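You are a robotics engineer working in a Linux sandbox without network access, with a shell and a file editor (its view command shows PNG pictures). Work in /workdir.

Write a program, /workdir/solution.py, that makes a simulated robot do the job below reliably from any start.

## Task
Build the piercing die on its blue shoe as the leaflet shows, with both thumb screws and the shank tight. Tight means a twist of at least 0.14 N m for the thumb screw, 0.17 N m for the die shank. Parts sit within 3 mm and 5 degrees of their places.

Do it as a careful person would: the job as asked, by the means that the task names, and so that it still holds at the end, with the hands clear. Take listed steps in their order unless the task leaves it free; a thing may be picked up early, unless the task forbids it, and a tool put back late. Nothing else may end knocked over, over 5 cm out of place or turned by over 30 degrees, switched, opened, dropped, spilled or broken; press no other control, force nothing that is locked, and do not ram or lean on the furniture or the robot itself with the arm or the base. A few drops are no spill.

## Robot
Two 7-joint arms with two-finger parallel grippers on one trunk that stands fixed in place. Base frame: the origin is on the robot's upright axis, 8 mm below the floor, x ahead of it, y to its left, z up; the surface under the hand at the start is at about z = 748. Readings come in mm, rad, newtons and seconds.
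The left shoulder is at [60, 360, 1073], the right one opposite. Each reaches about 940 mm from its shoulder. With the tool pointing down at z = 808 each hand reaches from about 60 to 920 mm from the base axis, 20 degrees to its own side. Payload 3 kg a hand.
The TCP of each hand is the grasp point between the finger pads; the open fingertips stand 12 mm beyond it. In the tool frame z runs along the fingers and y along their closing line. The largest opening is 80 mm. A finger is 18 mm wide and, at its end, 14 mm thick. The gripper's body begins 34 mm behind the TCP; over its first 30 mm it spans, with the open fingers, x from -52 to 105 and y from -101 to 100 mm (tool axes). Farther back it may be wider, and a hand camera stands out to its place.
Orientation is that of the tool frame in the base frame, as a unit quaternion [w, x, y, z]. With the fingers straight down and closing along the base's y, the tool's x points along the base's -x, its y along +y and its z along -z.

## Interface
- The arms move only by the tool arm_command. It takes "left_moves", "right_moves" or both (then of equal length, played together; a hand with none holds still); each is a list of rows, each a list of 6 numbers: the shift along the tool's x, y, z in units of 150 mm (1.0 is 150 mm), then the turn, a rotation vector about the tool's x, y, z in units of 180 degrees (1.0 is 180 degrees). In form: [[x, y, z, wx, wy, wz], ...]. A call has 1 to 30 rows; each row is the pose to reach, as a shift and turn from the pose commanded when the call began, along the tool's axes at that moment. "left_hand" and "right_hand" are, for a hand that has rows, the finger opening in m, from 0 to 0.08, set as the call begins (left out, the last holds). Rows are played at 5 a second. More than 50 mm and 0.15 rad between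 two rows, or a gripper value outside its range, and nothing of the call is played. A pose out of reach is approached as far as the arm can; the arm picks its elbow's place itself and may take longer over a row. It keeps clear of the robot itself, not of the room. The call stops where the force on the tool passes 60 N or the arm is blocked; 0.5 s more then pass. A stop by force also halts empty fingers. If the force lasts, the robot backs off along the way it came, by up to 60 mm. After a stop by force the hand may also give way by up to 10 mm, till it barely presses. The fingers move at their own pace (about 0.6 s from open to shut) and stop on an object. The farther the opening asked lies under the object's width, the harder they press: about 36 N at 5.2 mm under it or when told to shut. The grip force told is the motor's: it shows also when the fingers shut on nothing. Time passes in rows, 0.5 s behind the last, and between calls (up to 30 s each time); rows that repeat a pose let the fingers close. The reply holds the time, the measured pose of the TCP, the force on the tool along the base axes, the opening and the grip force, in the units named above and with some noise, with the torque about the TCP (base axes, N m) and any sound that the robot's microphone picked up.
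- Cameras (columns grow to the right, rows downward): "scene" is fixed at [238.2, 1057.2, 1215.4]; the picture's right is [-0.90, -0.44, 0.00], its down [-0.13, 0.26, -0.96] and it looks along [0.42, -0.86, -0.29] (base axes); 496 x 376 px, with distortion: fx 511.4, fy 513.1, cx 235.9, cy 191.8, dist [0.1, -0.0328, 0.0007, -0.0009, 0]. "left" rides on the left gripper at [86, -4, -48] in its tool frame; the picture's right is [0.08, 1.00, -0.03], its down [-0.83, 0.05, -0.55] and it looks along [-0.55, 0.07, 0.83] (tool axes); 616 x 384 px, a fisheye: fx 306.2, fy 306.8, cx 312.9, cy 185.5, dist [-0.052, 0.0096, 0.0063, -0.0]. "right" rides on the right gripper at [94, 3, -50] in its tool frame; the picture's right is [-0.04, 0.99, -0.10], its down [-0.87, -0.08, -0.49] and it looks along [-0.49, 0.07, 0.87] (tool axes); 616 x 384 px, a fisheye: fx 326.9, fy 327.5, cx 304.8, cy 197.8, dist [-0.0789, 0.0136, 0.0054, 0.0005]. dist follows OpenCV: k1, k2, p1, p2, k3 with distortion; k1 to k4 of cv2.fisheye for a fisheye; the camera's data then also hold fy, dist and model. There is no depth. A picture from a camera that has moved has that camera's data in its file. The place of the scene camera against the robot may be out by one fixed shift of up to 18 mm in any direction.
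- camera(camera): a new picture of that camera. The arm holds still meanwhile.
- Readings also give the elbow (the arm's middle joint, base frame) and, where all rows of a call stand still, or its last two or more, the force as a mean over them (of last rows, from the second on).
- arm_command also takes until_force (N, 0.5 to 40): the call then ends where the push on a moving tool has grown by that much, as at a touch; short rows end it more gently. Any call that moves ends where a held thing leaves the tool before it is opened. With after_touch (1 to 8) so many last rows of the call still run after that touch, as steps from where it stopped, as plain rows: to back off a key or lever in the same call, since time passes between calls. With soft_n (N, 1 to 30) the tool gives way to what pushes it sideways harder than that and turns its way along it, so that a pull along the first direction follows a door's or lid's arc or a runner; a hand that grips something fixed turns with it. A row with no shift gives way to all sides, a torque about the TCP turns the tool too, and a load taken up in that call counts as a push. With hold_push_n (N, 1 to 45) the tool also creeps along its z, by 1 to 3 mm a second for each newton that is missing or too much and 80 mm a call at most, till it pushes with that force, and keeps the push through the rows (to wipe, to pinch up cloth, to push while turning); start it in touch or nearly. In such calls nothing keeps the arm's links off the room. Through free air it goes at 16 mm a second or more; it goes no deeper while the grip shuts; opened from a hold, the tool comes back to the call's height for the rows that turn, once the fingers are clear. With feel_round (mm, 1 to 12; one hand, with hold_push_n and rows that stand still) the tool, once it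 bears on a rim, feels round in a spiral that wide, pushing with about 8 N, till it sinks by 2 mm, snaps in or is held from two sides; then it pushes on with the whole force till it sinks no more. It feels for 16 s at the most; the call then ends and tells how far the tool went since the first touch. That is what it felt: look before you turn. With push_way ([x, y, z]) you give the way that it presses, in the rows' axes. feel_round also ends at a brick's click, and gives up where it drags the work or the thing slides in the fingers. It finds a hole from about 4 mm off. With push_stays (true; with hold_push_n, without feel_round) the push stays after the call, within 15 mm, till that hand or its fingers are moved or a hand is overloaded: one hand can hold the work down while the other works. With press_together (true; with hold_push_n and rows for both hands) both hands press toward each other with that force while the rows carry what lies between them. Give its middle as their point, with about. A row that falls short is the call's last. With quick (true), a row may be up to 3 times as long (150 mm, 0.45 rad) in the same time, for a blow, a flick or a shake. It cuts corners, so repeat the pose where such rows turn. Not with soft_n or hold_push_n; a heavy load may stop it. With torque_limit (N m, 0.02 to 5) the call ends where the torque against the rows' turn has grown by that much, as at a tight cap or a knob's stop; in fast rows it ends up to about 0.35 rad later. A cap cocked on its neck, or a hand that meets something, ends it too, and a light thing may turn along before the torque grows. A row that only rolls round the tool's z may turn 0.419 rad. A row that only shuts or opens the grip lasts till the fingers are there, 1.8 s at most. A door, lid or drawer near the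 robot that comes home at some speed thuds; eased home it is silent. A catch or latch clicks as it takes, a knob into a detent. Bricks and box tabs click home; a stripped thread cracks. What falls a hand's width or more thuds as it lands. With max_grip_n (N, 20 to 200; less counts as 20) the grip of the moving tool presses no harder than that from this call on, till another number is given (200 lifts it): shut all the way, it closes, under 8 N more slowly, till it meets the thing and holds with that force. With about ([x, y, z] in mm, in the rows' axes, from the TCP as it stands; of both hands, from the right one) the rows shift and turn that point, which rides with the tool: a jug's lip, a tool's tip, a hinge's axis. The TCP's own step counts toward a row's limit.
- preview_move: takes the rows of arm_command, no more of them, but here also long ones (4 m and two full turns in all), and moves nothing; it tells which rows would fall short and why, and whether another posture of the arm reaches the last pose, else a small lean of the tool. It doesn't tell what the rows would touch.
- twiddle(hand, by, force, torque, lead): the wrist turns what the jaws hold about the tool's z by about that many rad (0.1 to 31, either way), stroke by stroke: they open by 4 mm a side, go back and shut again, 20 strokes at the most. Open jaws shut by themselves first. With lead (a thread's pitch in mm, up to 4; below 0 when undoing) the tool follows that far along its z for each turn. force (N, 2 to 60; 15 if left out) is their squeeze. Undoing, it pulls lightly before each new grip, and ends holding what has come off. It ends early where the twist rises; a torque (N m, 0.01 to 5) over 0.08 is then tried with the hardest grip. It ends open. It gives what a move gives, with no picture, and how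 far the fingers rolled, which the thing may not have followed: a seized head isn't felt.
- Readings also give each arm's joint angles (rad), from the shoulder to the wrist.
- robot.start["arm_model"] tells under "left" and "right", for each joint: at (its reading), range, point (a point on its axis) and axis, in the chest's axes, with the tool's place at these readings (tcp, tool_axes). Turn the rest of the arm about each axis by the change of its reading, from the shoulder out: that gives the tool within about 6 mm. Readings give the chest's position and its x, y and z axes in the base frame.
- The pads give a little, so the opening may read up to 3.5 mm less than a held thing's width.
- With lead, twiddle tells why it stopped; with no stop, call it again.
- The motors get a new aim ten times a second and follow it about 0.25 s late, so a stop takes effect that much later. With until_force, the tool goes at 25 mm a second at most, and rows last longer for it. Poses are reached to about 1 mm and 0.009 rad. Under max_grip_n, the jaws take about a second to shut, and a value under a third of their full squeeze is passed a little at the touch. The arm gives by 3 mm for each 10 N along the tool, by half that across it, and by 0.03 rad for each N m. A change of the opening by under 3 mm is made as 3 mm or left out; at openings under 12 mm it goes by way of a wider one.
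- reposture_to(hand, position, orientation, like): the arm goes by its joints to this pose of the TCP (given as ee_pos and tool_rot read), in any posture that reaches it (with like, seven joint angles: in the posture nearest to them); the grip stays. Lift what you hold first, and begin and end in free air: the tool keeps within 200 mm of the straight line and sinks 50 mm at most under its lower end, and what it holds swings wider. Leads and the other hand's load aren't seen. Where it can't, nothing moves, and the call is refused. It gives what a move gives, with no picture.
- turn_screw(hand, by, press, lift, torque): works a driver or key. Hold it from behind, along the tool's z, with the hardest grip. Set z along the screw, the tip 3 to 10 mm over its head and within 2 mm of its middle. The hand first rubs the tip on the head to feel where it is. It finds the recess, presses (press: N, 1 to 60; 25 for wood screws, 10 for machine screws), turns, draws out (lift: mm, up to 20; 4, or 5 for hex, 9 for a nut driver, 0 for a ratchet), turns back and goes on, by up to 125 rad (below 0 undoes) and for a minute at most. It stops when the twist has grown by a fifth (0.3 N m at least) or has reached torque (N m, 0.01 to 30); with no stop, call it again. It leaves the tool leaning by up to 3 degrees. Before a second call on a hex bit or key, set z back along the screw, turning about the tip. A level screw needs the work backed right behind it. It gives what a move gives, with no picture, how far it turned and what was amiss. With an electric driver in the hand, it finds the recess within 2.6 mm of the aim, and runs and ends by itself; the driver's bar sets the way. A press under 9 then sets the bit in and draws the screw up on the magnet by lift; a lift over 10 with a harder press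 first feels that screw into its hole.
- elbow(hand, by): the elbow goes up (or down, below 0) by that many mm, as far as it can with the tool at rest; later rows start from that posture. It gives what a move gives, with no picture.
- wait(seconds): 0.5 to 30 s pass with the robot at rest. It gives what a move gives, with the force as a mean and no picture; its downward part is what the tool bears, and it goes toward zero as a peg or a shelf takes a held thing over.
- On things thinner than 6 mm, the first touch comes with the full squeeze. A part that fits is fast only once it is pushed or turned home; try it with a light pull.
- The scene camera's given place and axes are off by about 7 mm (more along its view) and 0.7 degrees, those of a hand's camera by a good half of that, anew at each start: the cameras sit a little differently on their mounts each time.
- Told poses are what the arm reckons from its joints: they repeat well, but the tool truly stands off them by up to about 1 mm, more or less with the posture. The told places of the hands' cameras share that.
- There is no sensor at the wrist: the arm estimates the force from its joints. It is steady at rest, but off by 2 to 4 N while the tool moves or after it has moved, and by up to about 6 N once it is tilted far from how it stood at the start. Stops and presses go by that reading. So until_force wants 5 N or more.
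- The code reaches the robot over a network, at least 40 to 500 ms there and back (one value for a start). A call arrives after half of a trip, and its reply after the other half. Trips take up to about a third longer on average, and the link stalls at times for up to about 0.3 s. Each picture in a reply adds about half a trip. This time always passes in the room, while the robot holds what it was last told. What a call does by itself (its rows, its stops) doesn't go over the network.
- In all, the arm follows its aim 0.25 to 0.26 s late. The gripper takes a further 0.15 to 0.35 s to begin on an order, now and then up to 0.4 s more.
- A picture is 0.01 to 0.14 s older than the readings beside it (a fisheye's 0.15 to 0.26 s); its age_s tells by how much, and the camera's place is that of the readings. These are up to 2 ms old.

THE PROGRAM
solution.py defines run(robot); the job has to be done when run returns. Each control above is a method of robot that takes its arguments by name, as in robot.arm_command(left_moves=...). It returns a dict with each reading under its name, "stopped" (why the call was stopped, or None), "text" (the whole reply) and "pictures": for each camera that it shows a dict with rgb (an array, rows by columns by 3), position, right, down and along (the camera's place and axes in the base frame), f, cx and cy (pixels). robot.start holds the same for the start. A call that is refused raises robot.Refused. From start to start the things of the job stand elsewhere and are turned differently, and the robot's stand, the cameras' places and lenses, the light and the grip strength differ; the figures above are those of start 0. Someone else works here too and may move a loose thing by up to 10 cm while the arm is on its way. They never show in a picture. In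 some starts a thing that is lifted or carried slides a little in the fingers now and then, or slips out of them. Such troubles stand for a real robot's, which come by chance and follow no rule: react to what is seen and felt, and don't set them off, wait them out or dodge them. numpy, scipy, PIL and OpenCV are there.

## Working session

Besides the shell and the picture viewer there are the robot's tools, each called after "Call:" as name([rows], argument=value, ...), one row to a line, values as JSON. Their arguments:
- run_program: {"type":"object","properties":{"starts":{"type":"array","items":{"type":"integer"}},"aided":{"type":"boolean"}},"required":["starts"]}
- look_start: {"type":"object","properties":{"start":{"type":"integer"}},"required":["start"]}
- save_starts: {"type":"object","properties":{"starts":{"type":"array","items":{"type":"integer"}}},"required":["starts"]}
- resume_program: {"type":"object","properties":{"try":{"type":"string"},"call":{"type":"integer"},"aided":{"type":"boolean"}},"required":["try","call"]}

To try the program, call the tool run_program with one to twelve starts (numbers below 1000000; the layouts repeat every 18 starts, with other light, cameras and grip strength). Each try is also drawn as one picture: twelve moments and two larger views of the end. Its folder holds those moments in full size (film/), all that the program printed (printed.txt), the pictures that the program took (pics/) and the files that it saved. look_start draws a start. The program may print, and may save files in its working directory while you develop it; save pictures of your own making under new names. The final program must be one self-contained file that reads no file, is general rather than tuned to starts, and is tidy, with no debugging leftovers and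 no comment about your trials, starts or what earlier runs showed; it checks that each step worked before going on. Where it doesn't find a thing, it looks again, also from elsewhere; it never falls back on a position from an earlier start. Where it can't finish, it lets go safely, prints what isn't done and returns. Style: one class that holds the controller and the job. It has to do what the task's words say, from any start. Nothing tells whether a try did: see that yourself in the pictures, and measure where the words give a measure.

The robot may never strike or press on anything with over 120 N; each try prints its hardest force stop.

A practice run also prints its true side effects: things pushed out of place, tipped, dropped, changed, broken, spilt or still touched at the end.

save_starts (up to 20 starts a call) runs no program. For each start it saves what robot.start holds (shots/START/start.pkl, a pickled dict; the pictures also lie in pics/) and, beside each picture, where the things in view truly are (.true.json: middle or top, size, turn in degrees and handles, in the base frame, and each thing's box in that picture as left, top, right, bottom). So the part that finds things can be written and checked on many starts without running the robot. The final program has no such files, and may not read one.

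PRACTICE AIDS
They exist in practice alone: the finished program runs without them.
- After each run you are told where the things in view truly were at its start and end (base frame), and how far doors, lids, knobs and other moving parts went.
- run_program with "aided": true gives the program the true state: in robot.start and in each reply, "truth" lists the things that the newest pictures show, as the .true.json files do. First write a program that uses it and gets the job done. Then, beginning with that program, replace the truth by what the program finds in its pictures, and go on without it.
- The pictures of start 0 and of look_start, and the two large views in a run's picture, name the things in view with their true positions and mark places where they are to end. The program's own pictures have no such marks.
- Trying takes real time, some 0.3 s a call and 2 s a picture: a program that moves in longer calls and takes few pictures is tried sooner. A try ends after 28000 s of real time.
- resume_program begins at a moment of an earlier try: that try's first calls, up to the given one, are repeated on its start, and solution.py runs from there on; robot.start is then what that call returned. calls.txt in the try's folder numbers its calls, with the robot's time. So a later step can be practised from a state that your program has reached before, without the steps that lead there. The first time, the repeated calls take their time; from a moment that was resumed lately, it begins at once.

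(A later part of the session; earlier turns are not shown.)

```bash
cd /workdir; cat dev/p9_job.py
```

```text
    # ------------------------------------------------------------------------ fitting parts

    def base_of(self, seat):
        return next(thing for thing in self.things if thing.kind == seat.base)

    def seat_pose(self, seat, above=0.):
        return self.base_of(seat).pose @ frame(pos=np.r_[seat.place, seat.top + above] * self.scale)

    def goal_of(self, seat):
        return Record(pose=self.seat_pose(seat, seat.short), floor=self.base_of(seat).pose[2, 3])

    def open_seats(self):
        """The empty seats of the leaflet's present step."""
        empty = [seat for seat in self.seats if seat.part is None]
        return [seat for seat in empty if seat.kind == empty[0].kind]

    def occupy(self, seat, part):
        part.seat, seat.part, part.pose = seat, part, self.seat_pose(seat)

    def vacate(self, seat, pose):
        """Counts a seat's part as loose again, at a pose or else as lost."""
        part, base = seat.part, self.base_of(seat)
        part.last, part.pose, part.seat, seat.part = part.pose[:3, 3], pose, None, None
        part.floor, part.ground = base.pose[2, 3], ['blue', SHAPES[base.kind].colour]

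    def view_slab(self, hand, slab, like):
        """Looks at a slab of the die, if need be from other sides, and measures it; gives the pictures."""
        views = []
        for _ in range(2):
            holes = placed(slab.pose, SHAPES[slab.kind].holes * (1.1, 1.1, 0))
            views = self.stereo(hand, holes, (110, 140, 175, 210, 250), like=like, unlike=views)
            if self.measure_slab(slab, views):
                return views
            self.locate(hand, self.shoe)
        raise Failure(f'the {slab.kind} is not seen in its place')

    def measure_slab(self, slab, views, windows=(4, 2, 1, 0.5)):
        """Measures a slab that is about where it is thought to be; False where it is not seen."""
        views = [Record(**{**vars(view), 'free': self.free_part(view, slab.pose[2, 3])}) for view in views]
        sag = self.level + SHAPES['shoe'].length * self.scale - self.shoe.pose[2, 3]
        result = self.fit_resting(views, slab.kind, shifted(slab.pose, sag * UP), 0, windows)
        self.note('slab', slab.kind, result.support, result.pose[:3, 3], result.pose[:3, 3] - slab.pose[:3, 3], np.degrees(heading(result.pose[:3, 1])))
        if result.support > 0.62:
            self.carry_along(slab, result.pose)
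        return result.support > 0.62

    def work_in(self, hand, seat, views):
        """Works the held part into or over its seat; False where it does not enter."""
        part, base = self.held[hand], self.base_of(seat)
        length = SHAPES[part.kind].length * self.scale
        entry = (seat.meet - seat.top) * self.scale + length
        self.carry_over(hand, self.goal_of(seat), entry + 20 - seat.short)
        view, grip = self.picture(hand), part.grip
        self.measure_slab(base, views + [view], (2, 1, 0.5))
        self.measure_grip(hand, view)
        if part.grip is not grip:
            self.carry_over(hand, self.goal_of(seat), entry + 20 - seat.short)
        foot, home = placed(part.grip, -length * UP), self.seat_pose(seat)[:3, 3] - length * UP

        def left_over():
            return placed(self.tool(hand), foot)[2] - home[2]

        self.settle(hand, foot, home + (entry + 3) * UP)
        self.lower(hand, left_over() + 4)
        self.note('touch', part.kind, 'left', left_over(), 'of', entry, placed(self.tool(hand), foot) - home, self.force(hand))
        for force in (12, 20, 30):
            if left_over() > seat.short + force / 10:
                self.wring(hand, force, foot, (0.26, 0.16, 0.06) if SHAPES[part.kind].round else (0.015,))
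                self.note('wrung', force, placed(self.tool(hand), foot) - home, self.force(hand))
            if left_over() > entry - 3 and force < 30:
                self.press(hand, force, feel_round=force / 6)
                self.note('felt', placed(self.tool(hand), foot) - home, self.force(hand))
            if entry - 3 > left_over() > seat.short + 12:
                self.lower(hand, left_over())
        if left_over() < min(entry - 4, seat.short + 8):
            self.carry_along(base, shifted(base.pose, (placed(self.tool(hand), foot) - home) * (1, 1, 0)))
            seat.proud = left_over()
            return True
        self.withdraw(hand)
        return False

    def insert(self, hand, seat, views):
        part = self.held[hand]
        if not self.work_in(hand, seat, views):
            views = self.view_slab(hand, self.base_of(seat), self.aim[hand])
            if not self.work_in(hand, seat, views):
                raise Failure(f'the {part.kind} does not find its seat')
        part.pose = self.seat_pose(seat)
        self.release(hand)
        self.occupy(seat, part)
        self.check_seat(hand, seat)

    def upright_pose(self, point, gap):
        tools = frame(np.array([attitude(yaw) for yaw in np.radians(np.arange(0, 360, 10))]), point)
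        return self.choose_pose(HANDS, tools, gap)

    def press_home(self, seat):
        """Presses a part down with the closed fingertips and feels that it sits at its height."""
        tip, top = FINGERTIP * UP, self.seat_pose(seat)[:3, 3]
        hand, tool = self.upright_pose(top + (FINGERTIP + 3) * UP, 0)
        self.reach(hand, shifted(tool, 25 * UP))
        self.set_gap(hand, 0)
        self.lower(hand, 30)
        for force in (15, 30, 44, 45, 45, 51, 52):
            (self.press if force <= 45 else self.bear_down)(hand, force)
            proud = placed(self.tool(hand), tip)[2] - top[2]
            self.note('pressed', force, proud, self.force(hand))
            if proud < (1.5 if force < 45 else 2.2):
                break
        self.withdraw(hand)
        if proud < -4:
            self.vacate(seat, None)
            raise Failure(f'the {seat.kind} is not felt in its seat')
        if proud > max(6, seat.proud - 1):      # it is jammed, and is best taken out and set in anew
            self.vacate(seat, shifted(seat.part.pose, proud * UP))
        seat.proud = proud
        if proud > 2.5:
            raise Failure(f'the {seat.kind} stands {proud:.0f} mm proud')

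    def turn_head(self, hand, seat, **options):
        """Turns a screw's head between the fingers; True where the twist rose."""
        height = seat.part.pose[2, 3] + 5 - self.tool(hand)[2, 3]
        self.shift(hand, height * UP, until_force=10)
        self.reading = self.robot.twiddle(hand=hand, lead=THREAD_PITCH * self.scale, **options)
        self.aim[hand] = self.tool(hand)
        self.note('tw', options, self.tool(hand)[:3, 3] - seat.part.pose[:3, 3], self.reading['stopped'], self.reading['fingers rolled'], self.reading['strokes'], self.spy_on(hand, seat))
        return any(words in (self.reading['stopped'] or '') for words in ('twist', 'too hard'))

    def tighten(self, seat):
        """Runs a screw down lightly, then tightens it by a short turn, which cannot swing the shoe round."""
        part, gap = seat.part, grip_width(seat.kind, self.scale) + PICK_OPENING
        hand, tool = self.upright_pose(part.pose[:3, 3] + 5 * UP, gap)
        self.view_slab(hand, self.base_of(seat), tool)
        self.reach(hand, frame(tool[:3, :3], part.pose[:3, 3] + 35 * UP))
        self.set_gap(hand, gap)
        self.settle(hand, np.zeros(3), part.pose[:3, 3] + 5 * UP)
        torques = iter(TIGHT[seat.kind] * (1.05 + 0.6 ** np.arange(1, 11)))     # weak fingers slip at the higher ones
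        tight = any(self.turn_head(hand, seat, by=31, force=20, torque=0.1)
                    and self.turn_head(hand, seat, by=0.5, force=60, torque=next(torques)) for _ in range(10))
        self.withdraw(hand)
        if not tight:
            raise Failure(f'the {seat.kind} does not get tight')
        seat.proud = 0
        self.view_slab(hand, self.base_of(seat), tool)
        self.check_seat(hand, seat)
        if seat.proud > 2.5:
            raise Failure(f'the {seat.kind} is tight but stands {seat.proud:.0f} mm proud')

    def seen_proud(self, seat, views):
        """How high pictures show a part over its seat, and how well they show it there."""
        part, floor = seat.part, self.base_of(seat).pose[2, 3]
        views = self.bare(views, part.pose[2, 3], [], [part])
        result = self.fit_upright(views, part.kind, part.pose, floor, seat.short + 10)
        return result.pose[2, 3] - part.pose[2, 3], result.support

    def check_seat(self, hand, seat):
        """Looks whether a part stands in its seat, and how high; it is taken for lost where it does not."""
        part = seat.part
        proud, support = self.seen_proud(seat, [self.picture(hand)])
        if support < 0.65 or proud > max(seat.proud, 0) + 2.5:
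            proud, support = self.seen_proud(seat, self.stereo(hand, self.landmarks(part)))
        self.note('SEATED', part.kind, support, proud, seat.proud, [round(t['foot_top_z'][1] - part.pose[2, 3], 1) for t in self.robot.truth or [] if norm(np.array(t['centre'][:2]) - part.pose[:2, 3]) < 4 and part.kind in t['name']])
        if support < 0.45:
            self.vacate(seat, None)
            raise Failure(f'the {part.kind} is not in its seat')
        seat.proud = max(seat.proud, proud)

    def top_offset(self, hand, seat):
        """How far the part on top of the die stands beside its place over the shoe."""
        part, base = seat.part, self.base_of(seat)
        views = self.stereo(hand, self.outline(base), (140, 175, 210, 250))
        bare = self.bare(views, part.pose[2, 3], [], [part])
        result = max((self.fit_resting(bare, part.kind, shifted(part.pose, way), base.pose[2, 3], (4, 2, 1, 0.5))
                      for way in circle(5, 6)), key=lambda result: result.support)
        self.note('TOP', result.support, (result.pose - part.pose)[:3, 3])
        if result.support > 0.45:
            self.carry_along(part, frame(part.pose[:3, :3], result.pose[:3, 3]))
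            if self.measure_slab(self.shoe, views):
                return (result.pose - part.pose)[:3, 3] * (1, 1, 0)
        self.locate(hand, self.shoe)
        raise Failure(f'the {part.kind} is not seen over the shoe')

    def draw_top(self, seat, offset):
        """Grips that part where it stands and draws it to its place."""
        spot = Record(pose=shifted(seat.part.pose, offset), floor=self.base_of(seat).pose[2, 3] + 8)
        plan = self.plan(seat.part, spot, spot)
        if plan is None:
            raise Failure(f'no hand gets at the {seat.kind}')
        hand, top = plan.hand, placed(np.linalg.inv(plan.pick), spot.pose[:3, 3])
        self.note('DRAW', hand, plan.cost, plan.pick[:3, 2], top)
        self.reach(hand, shifted(plan.pick, 45 * UP))
        self.set_gap(hand, plan.opening)
        if self.settle(hand, top, spot.pose[:3, 3]):
            self.set_gap(hand, 0)
            self.settle(hand, top, seat.part.pose[:3, 3])
            self.set_gap(hand, plan.opening)
        self.withdraw(hand)

    def straighten(self, seat):
        """The posts have play in the shoe; where they lean, the top is drawn back over it."""
        hand = self.nearer_hand(seat.part.pose[:3, 3])
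        for tolerance in (1.3, 1.6, 2, 2.4):
            offset = self.top_offset(hand, seat)
            self.note('OFFSET', offset @ self.shoe.pose[:3, :3], self.true_top())
            if norm(offset) < tolerance:
                return
            self.draw_top(seat, offset)
        raise Failure('the posts keep leaning')

    # ------------------------------------------------------------------------ the job

    def choose_part(self, seat):
        """The handiest part for a seat, and its plan; one that has fallen goes first."""
        parts = self.loose_parts(seat.kind)
        parts = [part for part in parts if part.last is not None and part.floor > self.level + 2] or parts
        options = [(part, self.plan(part, part, self.goal_of(seat))) for part in parts]
        return min(options, key=lambda option: option[1].cost if option[1] else np.inf)

    def fill(self, seat):
        """Brings the handiest part of the right kind to a seat, by way of the bench if need be."""
        goal = self.goal_of(seat)
        for relays in range(4):
            part, plan = self.choose_part(seat)
            stopover = None
            if plan is None or (plan.cost > 3.5 and not relays and not self.in_rack(part)):
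                stopover = self.stopover(part, goal)
                self.note('relay?', part.kind, plan and plan.cost, stopover and (stopover.cost, stopover.onward))
            if stopover and (plan is None or stopover.onward < plan.cost - 1):
                self.relay(part, stopover)
            elif plan:
                views = self.view_slab(plan.hand, self.base_of(seat), plan.place)
                self.pick(part, goal, plan)
                return self.insert(plan.hand, seat, views)
            else:
                self.free_up(part)
        raise Failure(f'no grip brings the {seat.kind} to its seat')

    def complete(self, seat):
        if seat.part is None:
            self.fill(seat)
        if seat.kind in TIGHT:
            self.tighten(seat)
        elif seat.proud > 1.2 and seat.kind != 'spring':
            self.press_home(seat)

    def find_lost(self):
        """Searches for the parts whose place is not known: where they were last, then everywhere."""
        def search(points, **wishes):
            for point in points:
                if self.lost_parts():
                    self.search_at(point, **wishes)

        def last_places():
            return [part.last for part in self.lost_parts() if part.last is not None]

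        def doubt(is_doubtful):
            known = [(part, part.pose) for part in self.loose_parts() if part.pose is not None and is_doubtful(part)]
            for part, pose in known:
                self.note('DOUBT', part.kind, part.missed)
                part.last, part.pose = pose[:3, 3], None
            search(last_places(), heights=(170, 200, 240, 280))
            return known

        doubt(lambda part: part.missed)
        struck = doubt(lambda part: not self.in_rack(part)
                       and any(norm((part.pose[:3, 3] - place)[:2]) < 70 for place in last_places()))
        for aside in (70, -70, 0):
            if self.lost_parts():
                self.search_bench(self.overview(aside), 0.6)
            search(self.hiding_places() if aside > 0 else ())
            for part, pose in struck:       # it may lie hidden under what fell on it
                part.pose = pose if part.pose is None else part.pose
        if self.lost_parts():
            raise Failure(f'the {self.lost_parts()[0].kind} is not found')

    def let_go(self):
        """Gets the hands clear of the work and empty."""
        for hand in HANDS:
            if hand not in self.parked:
                self.withdraw(hand)
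            if self.held[hand] is not None:
                self.set_down(hand, self.spot_for(hand))

    def attempt(self, step, *arguments, tries=8):
        """Does a step; after a failure it clears the hands, finds what got lost and starts over."""
        self.eyes = []
        for tried in range(tries):
            self.vain_eyes = list(self.eyes)
            try:
                if tried or any(self.held.values()):
                    self.let_go()
                if step != self.survey:
                    self.find_lost()
                return step(*arguments)
            except Exception as failure:
                self.note('FAILURE', failure if isinstance(failure, Failure) else traceback.format_exc())
                if tried == tries - 1:
                    raise
                print(f'At {self.reading["time"]:.0f} s: {failure}; trying again.')

    def run(self):
        done = 0
        try:
            self.attempt(self.survey, tries=3)
            self.checkpoint('survey')
            home = self.shoe.pose
            self.attempt(self.bring_shoe_near)
            for seat in self.seats:
                self.checkpoint(seat.kind)
                if seat.kind == 'post':
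                    with suppress(Failure):
                        self.attempt(self.fetch_from_behind, tries=4)
                self.attempt(self.complete, seat)
                done += 1
            self.attempt(self.drag, self.shoe, home, 22, False, tries=2)
            self.attempt(self.straighten, self.seats[-1], tries=3)
            print('The die is built, with both thumb screws and the shank tight.')
        except Exception as failure:
            left = ', '.join(seat.kind for seat in self.seats[done:]) or 'setting the die back straight'
            print(f'Stopped: {failure}. Not done: {left}.')
            with suppress(Failure, self.robot.Refused):
                self.let_go()
        for hand in HANDS:
            with suppress(Failure, self.robot.Refused):
                self.park(hand)
```

```bash
cd /workdir; cat dev/p7_grip.py dev/p8_room.py
```

```text
    # ------------------------------------------------------------------------ choosing a grip

    def fingertip_height(self, tools, gap):
        corners = lattice((-9, 9), (-gap / 2 - 14, gap / 2 + 14), (-7, FINGERTIP))
        return tools[..., 2, 3] + (tools[..., 2, :3] @ corners.T).min(-1)

    def is_handy(self, kind, tools, gap, floor, lean=MOST_LEAN):
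        """Whether the fingers close about level, point down steeply enough and stay off a floor."""
        return ((np.abs(tools[..., 2, 1]) < (0.1 if SHAPES[kind].round else 0.6)) & (tools[..., 2, 2] < -np.cos(lean))
                & (self.fingertip_height(tools, gap) > floor + 1))

    def plan(self, part, start, goal, hands=HANDS, without=(), also=()):
        """The best hand and grip that serve both ends of a move; each end has a pose and a floor."""
        obstacles, starts = self.obstacles([part, *without], also), [start]
        lying = [abs(end.pose[2, 2]) < 0.5 for end in (start, goal)]
        if lying[0] and SHAPES[part.kind].plain:        # either end may be its top
            starts.append(Record(pose=tilted(part.kind, start.pose, self.scale, (np.pi, 0, 0)), floor=start.floor))
        for grips in (square_grips, skew_grips)[:1 + all(lying)]:
            plans = [self.plan_with(hand, part.kind, family, (start, goal), obstacles)
                     for hand, family, start in product(hands, grips(part.kind, self.scale), starts)]
            if any(plans):
                return min(filter(None, plans), key=lambda plan: plan.cost)
        return None

    def plan_with(self, hand, kind, family, ends, obstacles):
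        def best_of(group):
            """The few best grips of a group that are handy at both ends, by end and turn of the part."""
            tools = np.stack([end.pose @ turns @ group[0][:, None] for end in ends], 1)
            handy = self.is_handy(kind, tools, family.width, np.array([[end.floor] for end in ends]), PLANNED_LEAN)
            best = np.flatnonzero(handy.any(2).all(1))[:GRIPS_PER_SLANT]
            return tools[best], handy[best], group[1][best]

        def with_room(end, i):
            poses = tools[i, end]
            return self.cheapest(strains[i, end], lambda j: self.crowding(hand, poses[j], bodies[end], obstacles))

        turns = symmetries(kind)
        bodies = hand_points(family.opening), hand_points(family.width + RELEASE_OPENING)
        tools, handy, costs = map(np.concatenate, zip(*map(best_of, family.groups)))
        strains = np.where(handy, self.strain(hand, tools), np.inf)
        least = strains.min(2).sum(1)
        i, cost = self.cheapest(costs + least, lambda i: with_room(0, i)[1] + with_room(1, i)[1] - least[i])
        if i is None:
            return None
        pick, place = (tools[i, end, with_room(end, i)[0]] for end in (0, 1))
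        return Record(hand=hand, width=family.width, opening=family.opening, pose=ends[0].pose, pick=pick, place=place,
                      cost=cost)

    # ------------------------------------------------------------------------ picking

    def landmarks(self, thing):
        """Points of a thing that a picture of it should show."""
        points = placed(thing.pose, np.vstack(solids(thing.kind, self.scale)))[::3]
        return points[points[:, 2] > points[:, 2].max() - 30]

    def stereo(self, hand, points, heights=(100, 125, 155, 190), **wishes):
        first = self.look(hand, points, heights=heights, **wishes)
        return [first, self.look(hand, points, heights=heights, beside=first, **wishes)]

    def inspect(self, hand, part, like=None):
        """Measures a loose part from close by; it is taken for lost where it is not seen."""
        views = self.stereo(hand, self.landmarks(part), like=like)
        expected, least = part.pose, 0.45
        if not self.is_sunk(part):
            part.pose = None
            here = Record(area=around(expected[:3, 3], 130), floor=part.floor, ground=part.ground, thing=None)
            self.find_parts(views, [here], [part])
        if part.pose is None:
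            part.pose, least = expected, 0.65
        self.confirm(part, views, (3, 1.5, 0.7, 0.4), least)
        return views

    def is_sunk(self, part):
        """Whether a part stands in a hole."""
        return placed(part.pose, np.vstack(solids(part.kind, self.scale)))[:, 2].min() < part.floor - 5

    def in_rack(self, part):
        return SHAPES[part.kind].round and part.pose[2, 2] > 0.99 and self.is_sunk(part)

    def confirm(self, part, views, windows, least=0.45):
        views = self.bare(views, self.landmarks(part)[:, 2].max(), part.ground, [part])
        result = self.fit_resting(views, part.kind, part.pose, part.floor - 1, windows)
        self.note('confirm', part.kind, result.support, np.array(result.supports), result.pose[:3, 3], result.pose[:3, 3] - part.pose[:3, 3])
        part.pose = result.pose
        if result.support < least or result.supports[-1] < 0.35:
            part.last, part.pose = part.pose[:3, 3], None
            raise Failure(f'the {part.kind} is no longer where it was')

    def pick(self, part, goal, plan):
        """Takes a part with a grip that suits its goal and lifts it clear."""
        hand = plan.hand
        views = self.inspect(hand, part, plan.pick)
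        plan = self.plan(part, part, goal, [hand])
        if plan is None:
            raise Failure(f'no grip serves the {part.kind} as it lies')
        width = part.width = plan.width
        part.pose, part.grip = plan.pose, np.linalg.inv(plan.pick) @ plan.pose
        self.note('plan', part.kind, hand, plan.cost, part.grip[:3, 3], plan.pick[:3, 2], plan.place[:3, 2])
        rise = self.landmarks(part)[:, 2].max() - self.fingertip_height(plan.pick, width)
        self.reach(hand, shifted(plan.pick, (rise + 25) * UP))
        self.confirm(part, views + [self.picture(hand)], (1.5, 0.7, 0.4))
        self.set_gap(hand, plan.opening)
        for height, tolerance in ((rise + 3, 1), (0, 0.6)):
            self.settle(hand, part.grip[:3, 3], part.pose[:3, 3] + height * UP, tolerance)
            if placed(self.tool(hand), part.grip[:3, 3])[2] > part.pose[2, 3] + height + 1.5:
                self.unreached[hand].append(plan.pick)
                raise Failure(f'the fingers met something over the {part.kind}')
        part.grip[[0, 2], 3] = (np.linalg.inv(self.tool(hand)) @ part.pose)[[0, 2], 3]
        self.set_gap(hand, 0)
        self.note('grip', self.gap(hand), width, part.grip[:3, 3], self.force(hand))
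        if not width - 4 < self.gap(hand) < plan.opening - PICK_OPENING + 1:
            self.unreached[hand].append(plan.pick)
            self.set_gap(hand, plan.opening)
            raise Failure(f'the fingers did not get the {part.kind}')
        self.held[hand] = part
        self.shift(hand, 35 * UP, step=8)

    def release(self, hand):
        """Lets a part go and rises. A slab can cling to a pad, so the fingers then feel for it."""
        part, self.held[hand] = self.held[hand], None
        self.set_gap(hand, max(part.width, self.gap(hand)) + RELEASE_OPENING)
        self.rise(hand)
        if not SHAPES[part.kind].round:
            self.set_gap(hand, 0)
            if self.gap(hand) > part.width - 6:
                self.held[hand] = part
                raise Failure(f'the {part.kind} clings to a finger')
        self.set_gap(hand, 80)

    def rise(self, hand):
        """Goes up until there is room for the open hand."""
        body, obstacles = np.vstack([hand_points(40), hand_points(80), self.load_points(hand)]), self.obstacles()
        rises = (rise for rise in range(40, 160, 10)
                 if self.clearance(hand, shifted(self.tool(hand), rise * UP), body, obstacles) > 14)
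        self.shift(hand, (self.tool(hand)[2, 3] + next(rises, 160) - self.aim[hand][2, 3]) * UP, step=15)

    def withdraw(self, hand):
        self.rise(hand)
        if self.held[hand] is None:
            self.set_gap(hand, 80)

    def place_pose(self, hand, goal):
        """The best pose of the tool that puts the held part at a goal."""
        part = self.held[hand]
        tools = goal.pose @ symmetries(part.kind) @ np.linalg.inv(part.grip)
        gap = part.width + RELEASE_OPENING
        handy = self.is_handy(part.kind, tools, gap, goal.floor - 1.5)
        return self.choose_pose([hand], tools, gap, np.where(handy, 0, np.inf))[1]

    def carry_over(self, hand, goal, height):
        for _ in range(4):
            if self.travel(hand, shifted(self.place_pose(hand, goal), height * UP)):
                return
        raise Failure(f'the {hand} arm does not get the {self.held[hand].kind} to its place')

    def measure_grip(self, hand, view):
        """Corrects how the held part sits in the fingers, by the least slide that explains a picture."""
        part = self.held[hand]
        view = Record(**{**vars(view), 'free': np.ones_like(view.free)})

        def fitted(down, turn, freedom):
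            pose = shifted(view.tool @ frame(rotation([0, turn, 0])) @ part.grip, -down * UP)
            spread = np.array([2 * freedom, 0.4, 2 * freedom, 0.003, 0.06 * freedom, 0.005, 0])
            result = fit([view], part.kind, pose, self.scale, view.tool, spread, (1.5, 0.7, 0.4))
            result.merit = result.support - 0.015 * abs(down) - 0.6 * abs(turn)
            return result

        expected = fitted(0, 0, 0.15)
        slid = max((fitted(down, turn, 1) for down, turn in product((0, 3, 6, -3), (0, 0.1, -0.1, 0.2, -0.2))),
                   key=lambda result: result.merit)
        self.note('in hand', part.kind, expected.support, slid.support, (np.linalg.inv(view.tool) @ slid.pose)[:3, 3] - part.grip[:3, 3], np.degrees(rotvec(view.tool[:3, :3].T @ slid.pose[:3, :3] @ part.grip[:3, :3].T))[1])
        if slid.merit > max(expected.support + 0.25, 0.55):
            part.grip = np.linalg.inv(view.tool) @ slid.pose

    # ------------------------------------------------------------------------ making room

    def bench_places(self, part, tilt, keep_clear=()):
        """For each yaw of a resting part: its pose at the origin, the places with room for it and their costs."""
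        shape, here, middle = SHAPES[part.kind], part.pose[:3, 3], self.shoe.pose[1, 3]
        across = span(min(here[1], middle - 400), max(here[1], middle + 420), 15)
        grid = lattice(span(440, 830, 15), across, [self.level])
        obstacles = self.obstacles([part], keep_clear)
        to_tall = plan_distance(grid, obstacles[obstacles[:, 6] > self.level + 45]).min(1)
        costs, body = norm(grid - here) / 400 - ramp(to_tall, 40, 140), np.vstack(solids(part.kind, self.scale))[::3]
        if not shape.round:
            body = np.vstack([body, np.unique(body * (1, 0, 0), axis=0)])
        for yaw in np.radians(range(0, 360, 45) if tilt else [0] if shape.round else range(0, 180, 45)):
            pose = resting_pose(part.kind, tilt, self.scale, 0, 0, 0, yaw)
            room = np.min([np.minimum(plan_distance(grid + point, obstacles).min(1), self.inland(grid + point) - 15)
                           for point in placed(pose, body)], 0)
            if room.max() > 12:
                yield pose, grid[room > 12], (costs + 2 * (1 - ramp(room, 12, 50)))[room > 12]

    def free_spots(self, part, keep_clear):
        """For each way that a part rests steadily: the best place, and those where each hand best takes it up."""
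        def best_for(hand):
            return self.cheapest(costs + self.strain(hand, tools),
                                 lambda i: self.crowding(hand, tools[i], hand_points(30), obstacles))[0]

        near, obstacles = self.nearer_hand(part.pose[:3, 3]), self.obstacles([part])
        for tilt in steady_tilts(part.kind):
            for pose, places, costs in self.bench_places(part, tilt, keep_clear):
                costs += np.minimum(self.strain(near, frame(DOWN, places)), 3)
                slanted = pose[:3, :3] @ rotation([0, -tilt / 2, 0]) @ DOWN
                tools = frame(slanted if tilt == np.pi / 2 else DOWN, places + pose[:3, 3] + FINGERTIP * UP)
                for i in {costs.argmin(), *map(best_for, HANDS)} - {None}:
                    yield Record(pose=shifted(pose, places[i]), floor=self.level)

    def stopover(self, part, goal, keep_clear=()):
        """The best place to put a part down on its way to a goal, with the plan that takes it there."""
        def toward(end):
            options = [Record(spot=spot, plan=there, cost=there.cost + onward.cost, onward=onward.cost)
                       for spot, there in first_stops if (onward := self.plan(part, spot, end or spot))]
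            return min(options, key=lambda option: option.cost, default=None)

        spots = list(self.free_spots(part, keep_clear))
        first_stops = [(spot, there) for spot in spots if (there := self.plan(part, part, spot))]
        second_stops = (spot for spot in spots if goal and first_stops and self.plan(part, spot, goal))
        return toward(goal) or next(filter(None, map(toward, second_stops)), None)

    def set_down(self, hand, spot):
        part = self.held[hand]
        self.carry_over(hand, spot, 25)
        if not self.lower(hand, 40):
            raise Failure(f'the {part.kind} does not come to rest on the bench')
        part.pose, part.floor, part.ground = spot.pose, self.level, []
        self.note('set down', part.kind, spot.pose[:3, 3], placed(self.tool(hand), part.grip[:3, 3]) - spot.pose[:3, 3])
        self.release(hand)

    def spot_for(self, hand):
        """The best place on the bench for what a hand holds, in any way that its grip allows."""
        part = self.held[hand]
        gap, holds = part.width + RELEASE_OPENING, symmetries(part.kind) @ np.linalg.inv(part.grip)
        for tilt, drop in product(steady_tilts(part.kind) + [0], (1.5, 10)):
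            options = [(shifted(tool, places), costs) for pose, places, costs in self.bench_places(part, tilt)
                       for tool in pose @ holds if self.is_handy(part.kind, tool, gap, -drop)]
            if options:
                with suppress(Failure):
                    tools, costs = map(np.concatenate, zip(*options))
                    _, tool = self.choose_pose([hand], tools, gap, costs)
                    return Record(pose=tool @ part.grip, floor=self.level - drop)
        raise Failure(f'there is no place to put the {part.kind} down')

    def relay(self, part, stopover):
        self.pick(part, stopover.spot, stopover.plan)
        self.set_down(stopover.plan.hand, stopover.spot)

    def locate(self, hand, slab):
        """Finds a slab on the bench anew, near where it was, keeping the hand above all that it carries."""
        top = max(thing.pose[2, 3] for thing in self.joined(slab))
        for heights in ((150, 185, 220, 250), (250, 290)):
            if self.recognise(slab, self.stereo(hand, self.landmarks(slab), heights, above=top + 15)):
                return
        if slab is not self.shoe:
            slab.last, slab.pose = slab.pose[:3, 3], None
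        raise Failure(f'the {slab.kind} is not found')

    def recognise(self, slab, views):
        old = slab.pose
        for pose in self.likely_poses(slab, views):
            self.carry_along(slab, pose)
            if self.measure_slab(slab, views, (7, 4, 2, 1, 0.5)):
                self.note('located', slab.kind, slab.pose[:3, 3] - old[:3, 3], np.degrees(wrap(heading(slab.pose[:3, 0]) - heading(old[:3, 0]))))
                slab.floor, slab.ground = self.level, []
                return True
        return False

    def joined(self, slab):
        """A slab and all that moves with it."""
        die = [self.shoe, *(seat.part for seat in self.seats if seat.part)]
        rack = [self.block, *(part for part in self.loose_parts() if part.pose is not None and self.in_rack(part))]
        return next(group for group in (die, rack, [slab]) if any(slab is thing for thing in group))

    def carry_along(self, slab, pose):
        motion = pose @ np.linalg.inv(slab.pose)
        for thing in self.joined(slab):
            thing.pose, thing.missed = motion @ thing.pose, False

    def touch_pose(self, slab, hands=HANDS):
        """The hand, pose and opening with which the fingertips stand just over a slab's top."""
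        length, width = SHAPES[slab.kind].size[:2] * self.scale
        gap = max(width - 40, 0)
        options = lattice(np.linspace(-0.5, 0.5, 5) * (length - width), np.radians(np.arange(0, 360, 10)),
                          np.radians(np.arange(-50, 51, 5)))
        rots = np.array([attitude(yaw, lean) for _, yaw, lean in options])
        tips = np.c_[-9 * np.sign(rots[:, 2, 0].round(6)), np.zeros(len(rots)), np.full(len(rots), FINGERTIP)]
        tools = frame(rots, placed(slab.pose, options * (1, 0, 0) + 8 * UP) - np.einsum('nij,nj->ni', rots, tips))
        return *self.choose_pose(hands, tools, gap, np.abs(options) @ (0.012, 0, 1.5)), gap

    def rub(self, slab, way):
        """Draws a slab along way, in its own axes, with the fingertips pressed on its top."""
        force, stroke = (39, 45) if slab is self.shoe else (16, 90)     # on the heavy shoe they may slip
        step = slab.pose[:3, :3] @ unit(way) * min(norm(way) + 5, stroke)
        hand, tool, gap = self.touch_pose(slab)
        self.note('rub', hand, tool[:3, 3], tool[:3, 2], step)
        self.reach(hand, shifted(tool, 12 * UP))
        self.set_gap(hand, gap)
        if self.lower(hand, 25):
            self.bear_down(hand, force)
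            self.shift(hand, step, step=3)
            self.note('rubbed', self.force(hand))
        self.withdraw(hand)
        self.blend_aim(hand)
        return hand, step

    def outline(self, slab):
        return placed(slab.pose, rim(*SHAPES[slab.kind].size[:2] * self.scale / 2, 15))

    def shove(self, slab, axis, way, turn):
        """Moves a slab about along way, in its own axes, and turns it a little, by pushing one of its sides."""
        half = SHAPES[slab.kind].size[:2] * self.scale / 2
        normal = np.sign(way[axis]) * np.eye(3)[axis]
        askew = np.clip(way * (normal == 0) / abs(way[axis]), -SHOVE_SKEW, SHOVE_SKEW)
        ahead, step = (slab.pose[:3, :3] @ v for v in (normal, min(abs(way[axis]) + 2, 70) * (normal + askew)))
        fixtures = [row for thing in (self.block, self.leaflet) for row in prisms(thing.kind, thing.pose, self.scale)]
        if plan_distance(self.outline(slab) + step, fixtures).min() < 6:
            raise Failure(f'the way of the {slab.kind} is barred')
        if axis == 1 and abs(way[0]) > 15:      # what a push from the side has left is made up by steering
            turn = np.clip(wrap(heading(way) - heading(normal)), turn - 0.2, turn + 0.2)
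        leans = np.radians(np.arange(-55, 46, 2.5))
        edge = placed(slab.pose, -(half[axis] + 2) * normal)
        depths = np.maximum((SHAPES[slab.kind].length - 9) * np.cos(leans) ** 2 * (leans <= 0), 7)
        contacts = edge + depths[:, None] * (np.outer(np.tan(np.minimum(leans, 0)), ahead) - UP)
        rots = np.array([attitude(heading(ahead), lean) for lean in leans])
        tools = frame(rots, contacts) @ frame(pos=(9, 0, -FINGERTIP))
        tools, gap = np.vstack([tools, tools @ frame(spin(np.pi))]), np.clip(2 * half[1 - axis] - 42, 0, 80)
        given_way = prisms(slab.kind, shifted(slab.pose, 10 * ahead), self.scale)
        hand, tool = self.choose_pose(HANDS, tools, gap, np.tile(np.abs(leans), 2), step, [slab], given_way)
        self.note('shove', hand, axis, way, tool[:3, 3], tool[:3, 2], tool[:3, 0])
        self.reach(hand, shifted(tool, 35 * UP - 5 * ahead))
        self.set_gap(hand, gap)
        if self.lower(hand, 35):
            self.unreached[hand].append(tool)
        else:
            end = frame(spin(np.clip(turn, -norm(step) / 400, norm(step) / 400)), edge + step) @ shifted(tool, -edge)
            self.move(hand, shifted(tool, 2 * ahead), shifted(end, 2 * ahead), step=4)
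            for _ in range(2):      # the arm gives under the push
                lag = (end - self.tool(hand))[:3, 3] @ ahead
                self.note('shoved', self.force(hand), lag, self.reading['stopped'])
                if lag > 3:
                    self.shift(hand, min(lag, 20) * ahead, step=4)
            self.shift(hand, ((self.tool(hand) - self.aim[hand])[:3, 3] @ ahead - 7) * ahead + 5 * UP)
        self.withdraw(hand)
        return hand, step

    def drag(self, slab, target, tolerance, rubbing):
        """Slides a slab to a target pose: by its top while it follows straight, else by pushing its sides."""
        hand, expected = self.nearer_hand(slab.pose[:3, 3]), 0
        for _ in range(18):
            before = slab.pose[:3, 3]
            self.locate(hand, slab)
            left, moved = np.linalg.inv(slab.pose) @ target, norm(slab.pose[:3, 3] - before)
            way, turn = left[:3, 3] * (1, 1, 0), heading(left[:3, 0])
            needed = np.abs(way[:2]) > (8 + 0.1 * abs(way[1]), 8)
            ways = [partial(self.shove, slab, axis, way, turn) for axis in np.flatnonzero(needed)]
            if not rubbing and moved < 0.2 * expected:
                ways.reverse()
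            rubbing = rubbing and moved >= 0.5 * expected and abs(turn) < 0.12
            ways.insert(0 if rubbing else len(ways), partial(self.rub, slab, way))
            for push in ways if norm(way) > tolerance else ():
                with suppress(Failure):
                    self.note('push', push.func.__name__, push.args[1:3])
                    hand, step = push()
                    expected = norm(step)
                    break
            else:
                break
        self.note('SLID', slab.kind, way, np.degrees(turn))
        if norm(way) > tolerance + 22:
            raise Failure(f'the {slab.kind} does not slide to its place')

    def remoteness(self, points):
        """For each hand, a cost of working at points; it grows with the lean that they call for."""
        distance = np.array([norm(points[..., :2] - self.shoulder[hand][:2]) for hand in HANDS])
        return (np.maximum(distance - 755, 0) / 35) ** 2

    def slide(self, slab, shifts, costs, surcharge=lambda i: 0):
        """Slides a slab by the best one of some shifts, after clearing its way of loose parts."""
        outline = self.outline(slab)
        swept = [outline + share * shifts[:, None] for share in np.linspace(0.1, 1, 10)]

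        def comes_near(thing, margin):
            rows = prisms(thing.kind, thing.pose, self.scale)[:4]
            nearest = np.min([plan_distance(stage, rows).min((1, 2)) for stage in swept], 0)
            return nearest < min(margin, plan_distance(outline, rows).min() - 3)

        costs = costs + norm(shifts) / 40 + 100 * (self.inland(swept[-1]).min(1) < min(30, self.inland(outline).min()))
        fixtures = [thing for thing in (self.shoe, self.block, self.leaflet) if thing is not slab]
        costs += 100 * sum(comes_near(thing, 35) for thing in fixtures)
        crossed = [(part, comes_near(part, 18)) for part in self.loose_parts() if part is not slab]
        best, _ = self.cheapest(costs + 2.5 * sum(near for _, near in crossed), surcharge)
        if best is None:
            raise Failure(f'there is no way to slide the {slab.kind}')
        self.note('site', slab.kind, shifts[best], slab.pose[:3, 3] + shifts[best])
        lane = [row[:5] + (20, row[6]) for share in np.linspace(0, 1, 6)
                for row in prisms(slab.kind, shifted(slab.pose, share * shifts[best]), self.scale)]
        self.clear_away([part for part, near in crossed if near[best]], lane)
        if norm(shifts[best]) > 12:
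            self.drag(slab, shifted(slab.pose, shifts[best]), 12, True)

    def clear_away(self, parts, area):
        for part in sorted(parts, key=lambda part: -part.pose[2, 3]):
            stopover = self.stopover(part, None, area)
            if stopover is None:
                self.free_up(part)
                raise Failure(f'the {part.kind} is still in the way')
            self.relay(part, stopover)

    def grip_cost(self, part, shift):
        """How poor the best grip on a part would be after a shift."""
        spot = Record(pose=shifted(part.pose, shift), floor=part.floor)
        plan = self.plan(part, spot, spot)
        return plan.cost if plan else np.inf

    def nudge_pose(self, part, starts, step):
        """The hand and pose from which the closed fingertips, low over one of some starts, can make a step."""
        angles = np.radians(lattice(np.arange(0, 360, 15), np.arange(-55, 31, 5)))
        tools = frame([attitude(yaw + heading(step), lean) for yaw, lean, _ in angles]) @ frame(pos=-FINGERTIP * UP)
        tools = shifted(tools, starts[:, None] + np.outer(2 - self.fingertip_height(tools, 0), UP))
        costs = np.abs(angles[:, 1]) + np.abs(np.sin(2 * angles[:, 0])) + 0.15 * np.arange(len(starts))[:, None]
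        passed = [(*row[:2] - share * step[:2], *row[2:]) for row in self.obstacles([part]) for share in (0.4, 0.7, 1)]
        return self.choose_pose(HANDS, tools.reshape(-1, 4, 4), 0, costs.ravel(), step, also=passed)

    def nudge(self, part):
        """Pushes a round part that no grip gets at toward a nearer or freer place, and finds it there."""
        body, obstacles = placed(part.pose, np.vstack(solids(part.kind, self.scale))), self.obstacles([part])
        middle, walls = np.r_[body.mean(0)[:2], part.floor], obstacles[obstacles[:, 6] > part.floor + 2]
        steps = np.vstack([circle(40, 16), circle(80, 16)]) @ spin(heading(part.pose[:3, 2])).T
        swept = np.array([body + share * steps[:, None] for share in np.linspace(0, 1, 6)])
        room = np.minimum(plan_distance(swept, walls).min(3), self.inland(swept))
        costs = self.remoteness(middle + steps).min(0) ** 0.5 - 4 * ramp(room[-1], 0, 70).mean(1)
        free = np.flatnonzero(room.min((0, 2)) > min(room[0].min(), 20) - 6)
        for step in steps[sorted(free, key=lambda i: costs[i] + min(self.grip_cost(part, 0.8 * steps[i]), 12) / 2)]:
            behind = ((body - middle) @ unit(step)).min() - np.array([14, 24])
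            starts = placed(frame(spin(heading(step)), middle), lattice(behind, (0, -6, 6, -10, 10)))
            starts = starts[plan_distance(starts, walls).min(1) > 6]
            with suppress(Failure):
                if len(starts):
                    hand, tool = self.nudge_pose(part, starts, step)
                    break
        else:
            raise Failure(f'no hand gets at the {part.kind}')
        self.note('NUDGE', part.kind, hand, middle, part.pose[:3, 2], step, tool[:3, 3], tool[:3, 2], tool[:3, 0])
        self.reach(hand, shifted(tool, 45 * UP))
        self.set_gap(hand, 0)
        self.settle(hand, np.zeros(3), tool[:3, 3])
        self.shift(hand, step, step=3, until_force=10)
        part.last, part.pose = middle + step, None
        self.withdraw(hand)
        self.find_lost()

    def free_up(self, part):
        """Makes room for gripping a part: it is slid or nudged, or its neighbours are put aside."""
        if not SHAPES[part.kind].round:
            shifts = lattice(np.arange(-260, 61, 20), np.arange(-200, 201, 20))
            costs = np.where(norm(shifts) > 25, self.remoteness(part.pose[:3, 3] + shifts).min(0), np.inf)
            return self.slide(part, shifts, costs, lambda i: self.grip_cost(part, shifts[i]) - 1)
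        others = [other for other in self.loose_parts() if other is not part]
        plan = self.plan(part, part, part, without=others)
        if plan is None:
            return self.nudge(part)
        body = hand_points(plan.opening)
        self.clear_away([other for other in others if other.pose[2, 3] > part.pose[2, 3] and self.clearance(
            plan.hand, plan.pick, body, np.array(prisms(other.kind, other.pose, self.scale))) < 8],
                        [(*part.pose[:2, 3], 0, 0, 0, 170, self.level)])

    def bring_shoe_near(self):
        """Slides the shoe to where the hands get each part to its seat with the least ado."""
        shifts = lattice(np.arange(-240, 41, 10), np.arange(-200, 201, 10))
        sideways, forward, _ = np.abs(shifts @ self.shoe.pose[:3, :3]).T
        costs = 4 * ramp(sideways - SHOVE_SKEW * forward, 15, 45)
        for part in self.loose_parts():
            places = [(*seat.place, 0) for seat in self.seats if seat.kind == part.kind]
            seats = placed(self.shoe.pose, np.array(places) * self.scale) + shifts[:, None]
            at_seats, at_part = self.remoteness(seats), self.remoteness(part.pose[:3, 3])
            at_part = np.where(at_part > 7, 100, at_part)[:, None] * (at_part > at_part.min())[:, None]
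            direct = (at_seats.max(2) * (1 if SHAPES[part.kind].round else 3) + at_part).min(0)
            costs += np.minimum(direct, 15 if self.in_rack(part) else 4)
            costs += 100 * (at_seats.min(0).max(1) > 0.6) * (part.kind not in ('post', 'spring'))
            if part.kind == 'screw':
                for post in self.loose_parts('post'):
                    costs += 10 * (1 - ramp(norm((seats - post.pose[:3, 3])[..., :2]).min(1), 120, 140))
        self.slide(self.shoe, shifts, costs)

    def fetch_from_behind(self):
        """Brings forward the parts that the arms would hardly get at once the die has grown."""
        def hampered(part):
            now, later = (self.plan(part, part, part, without=posts, also=rows) for rows in ((), die))
            return later is None or later.cost > max(now.cost + 0.1, 3.5)

        die, posts = prisms('top plate', shifted(self.shoe.pose, 115 * UP), self.scale), self.loose_parts('post')
        self.clear_away([part for part in self.loose_parts() if not self.in_rack(part) and hampered(part)], die)
```

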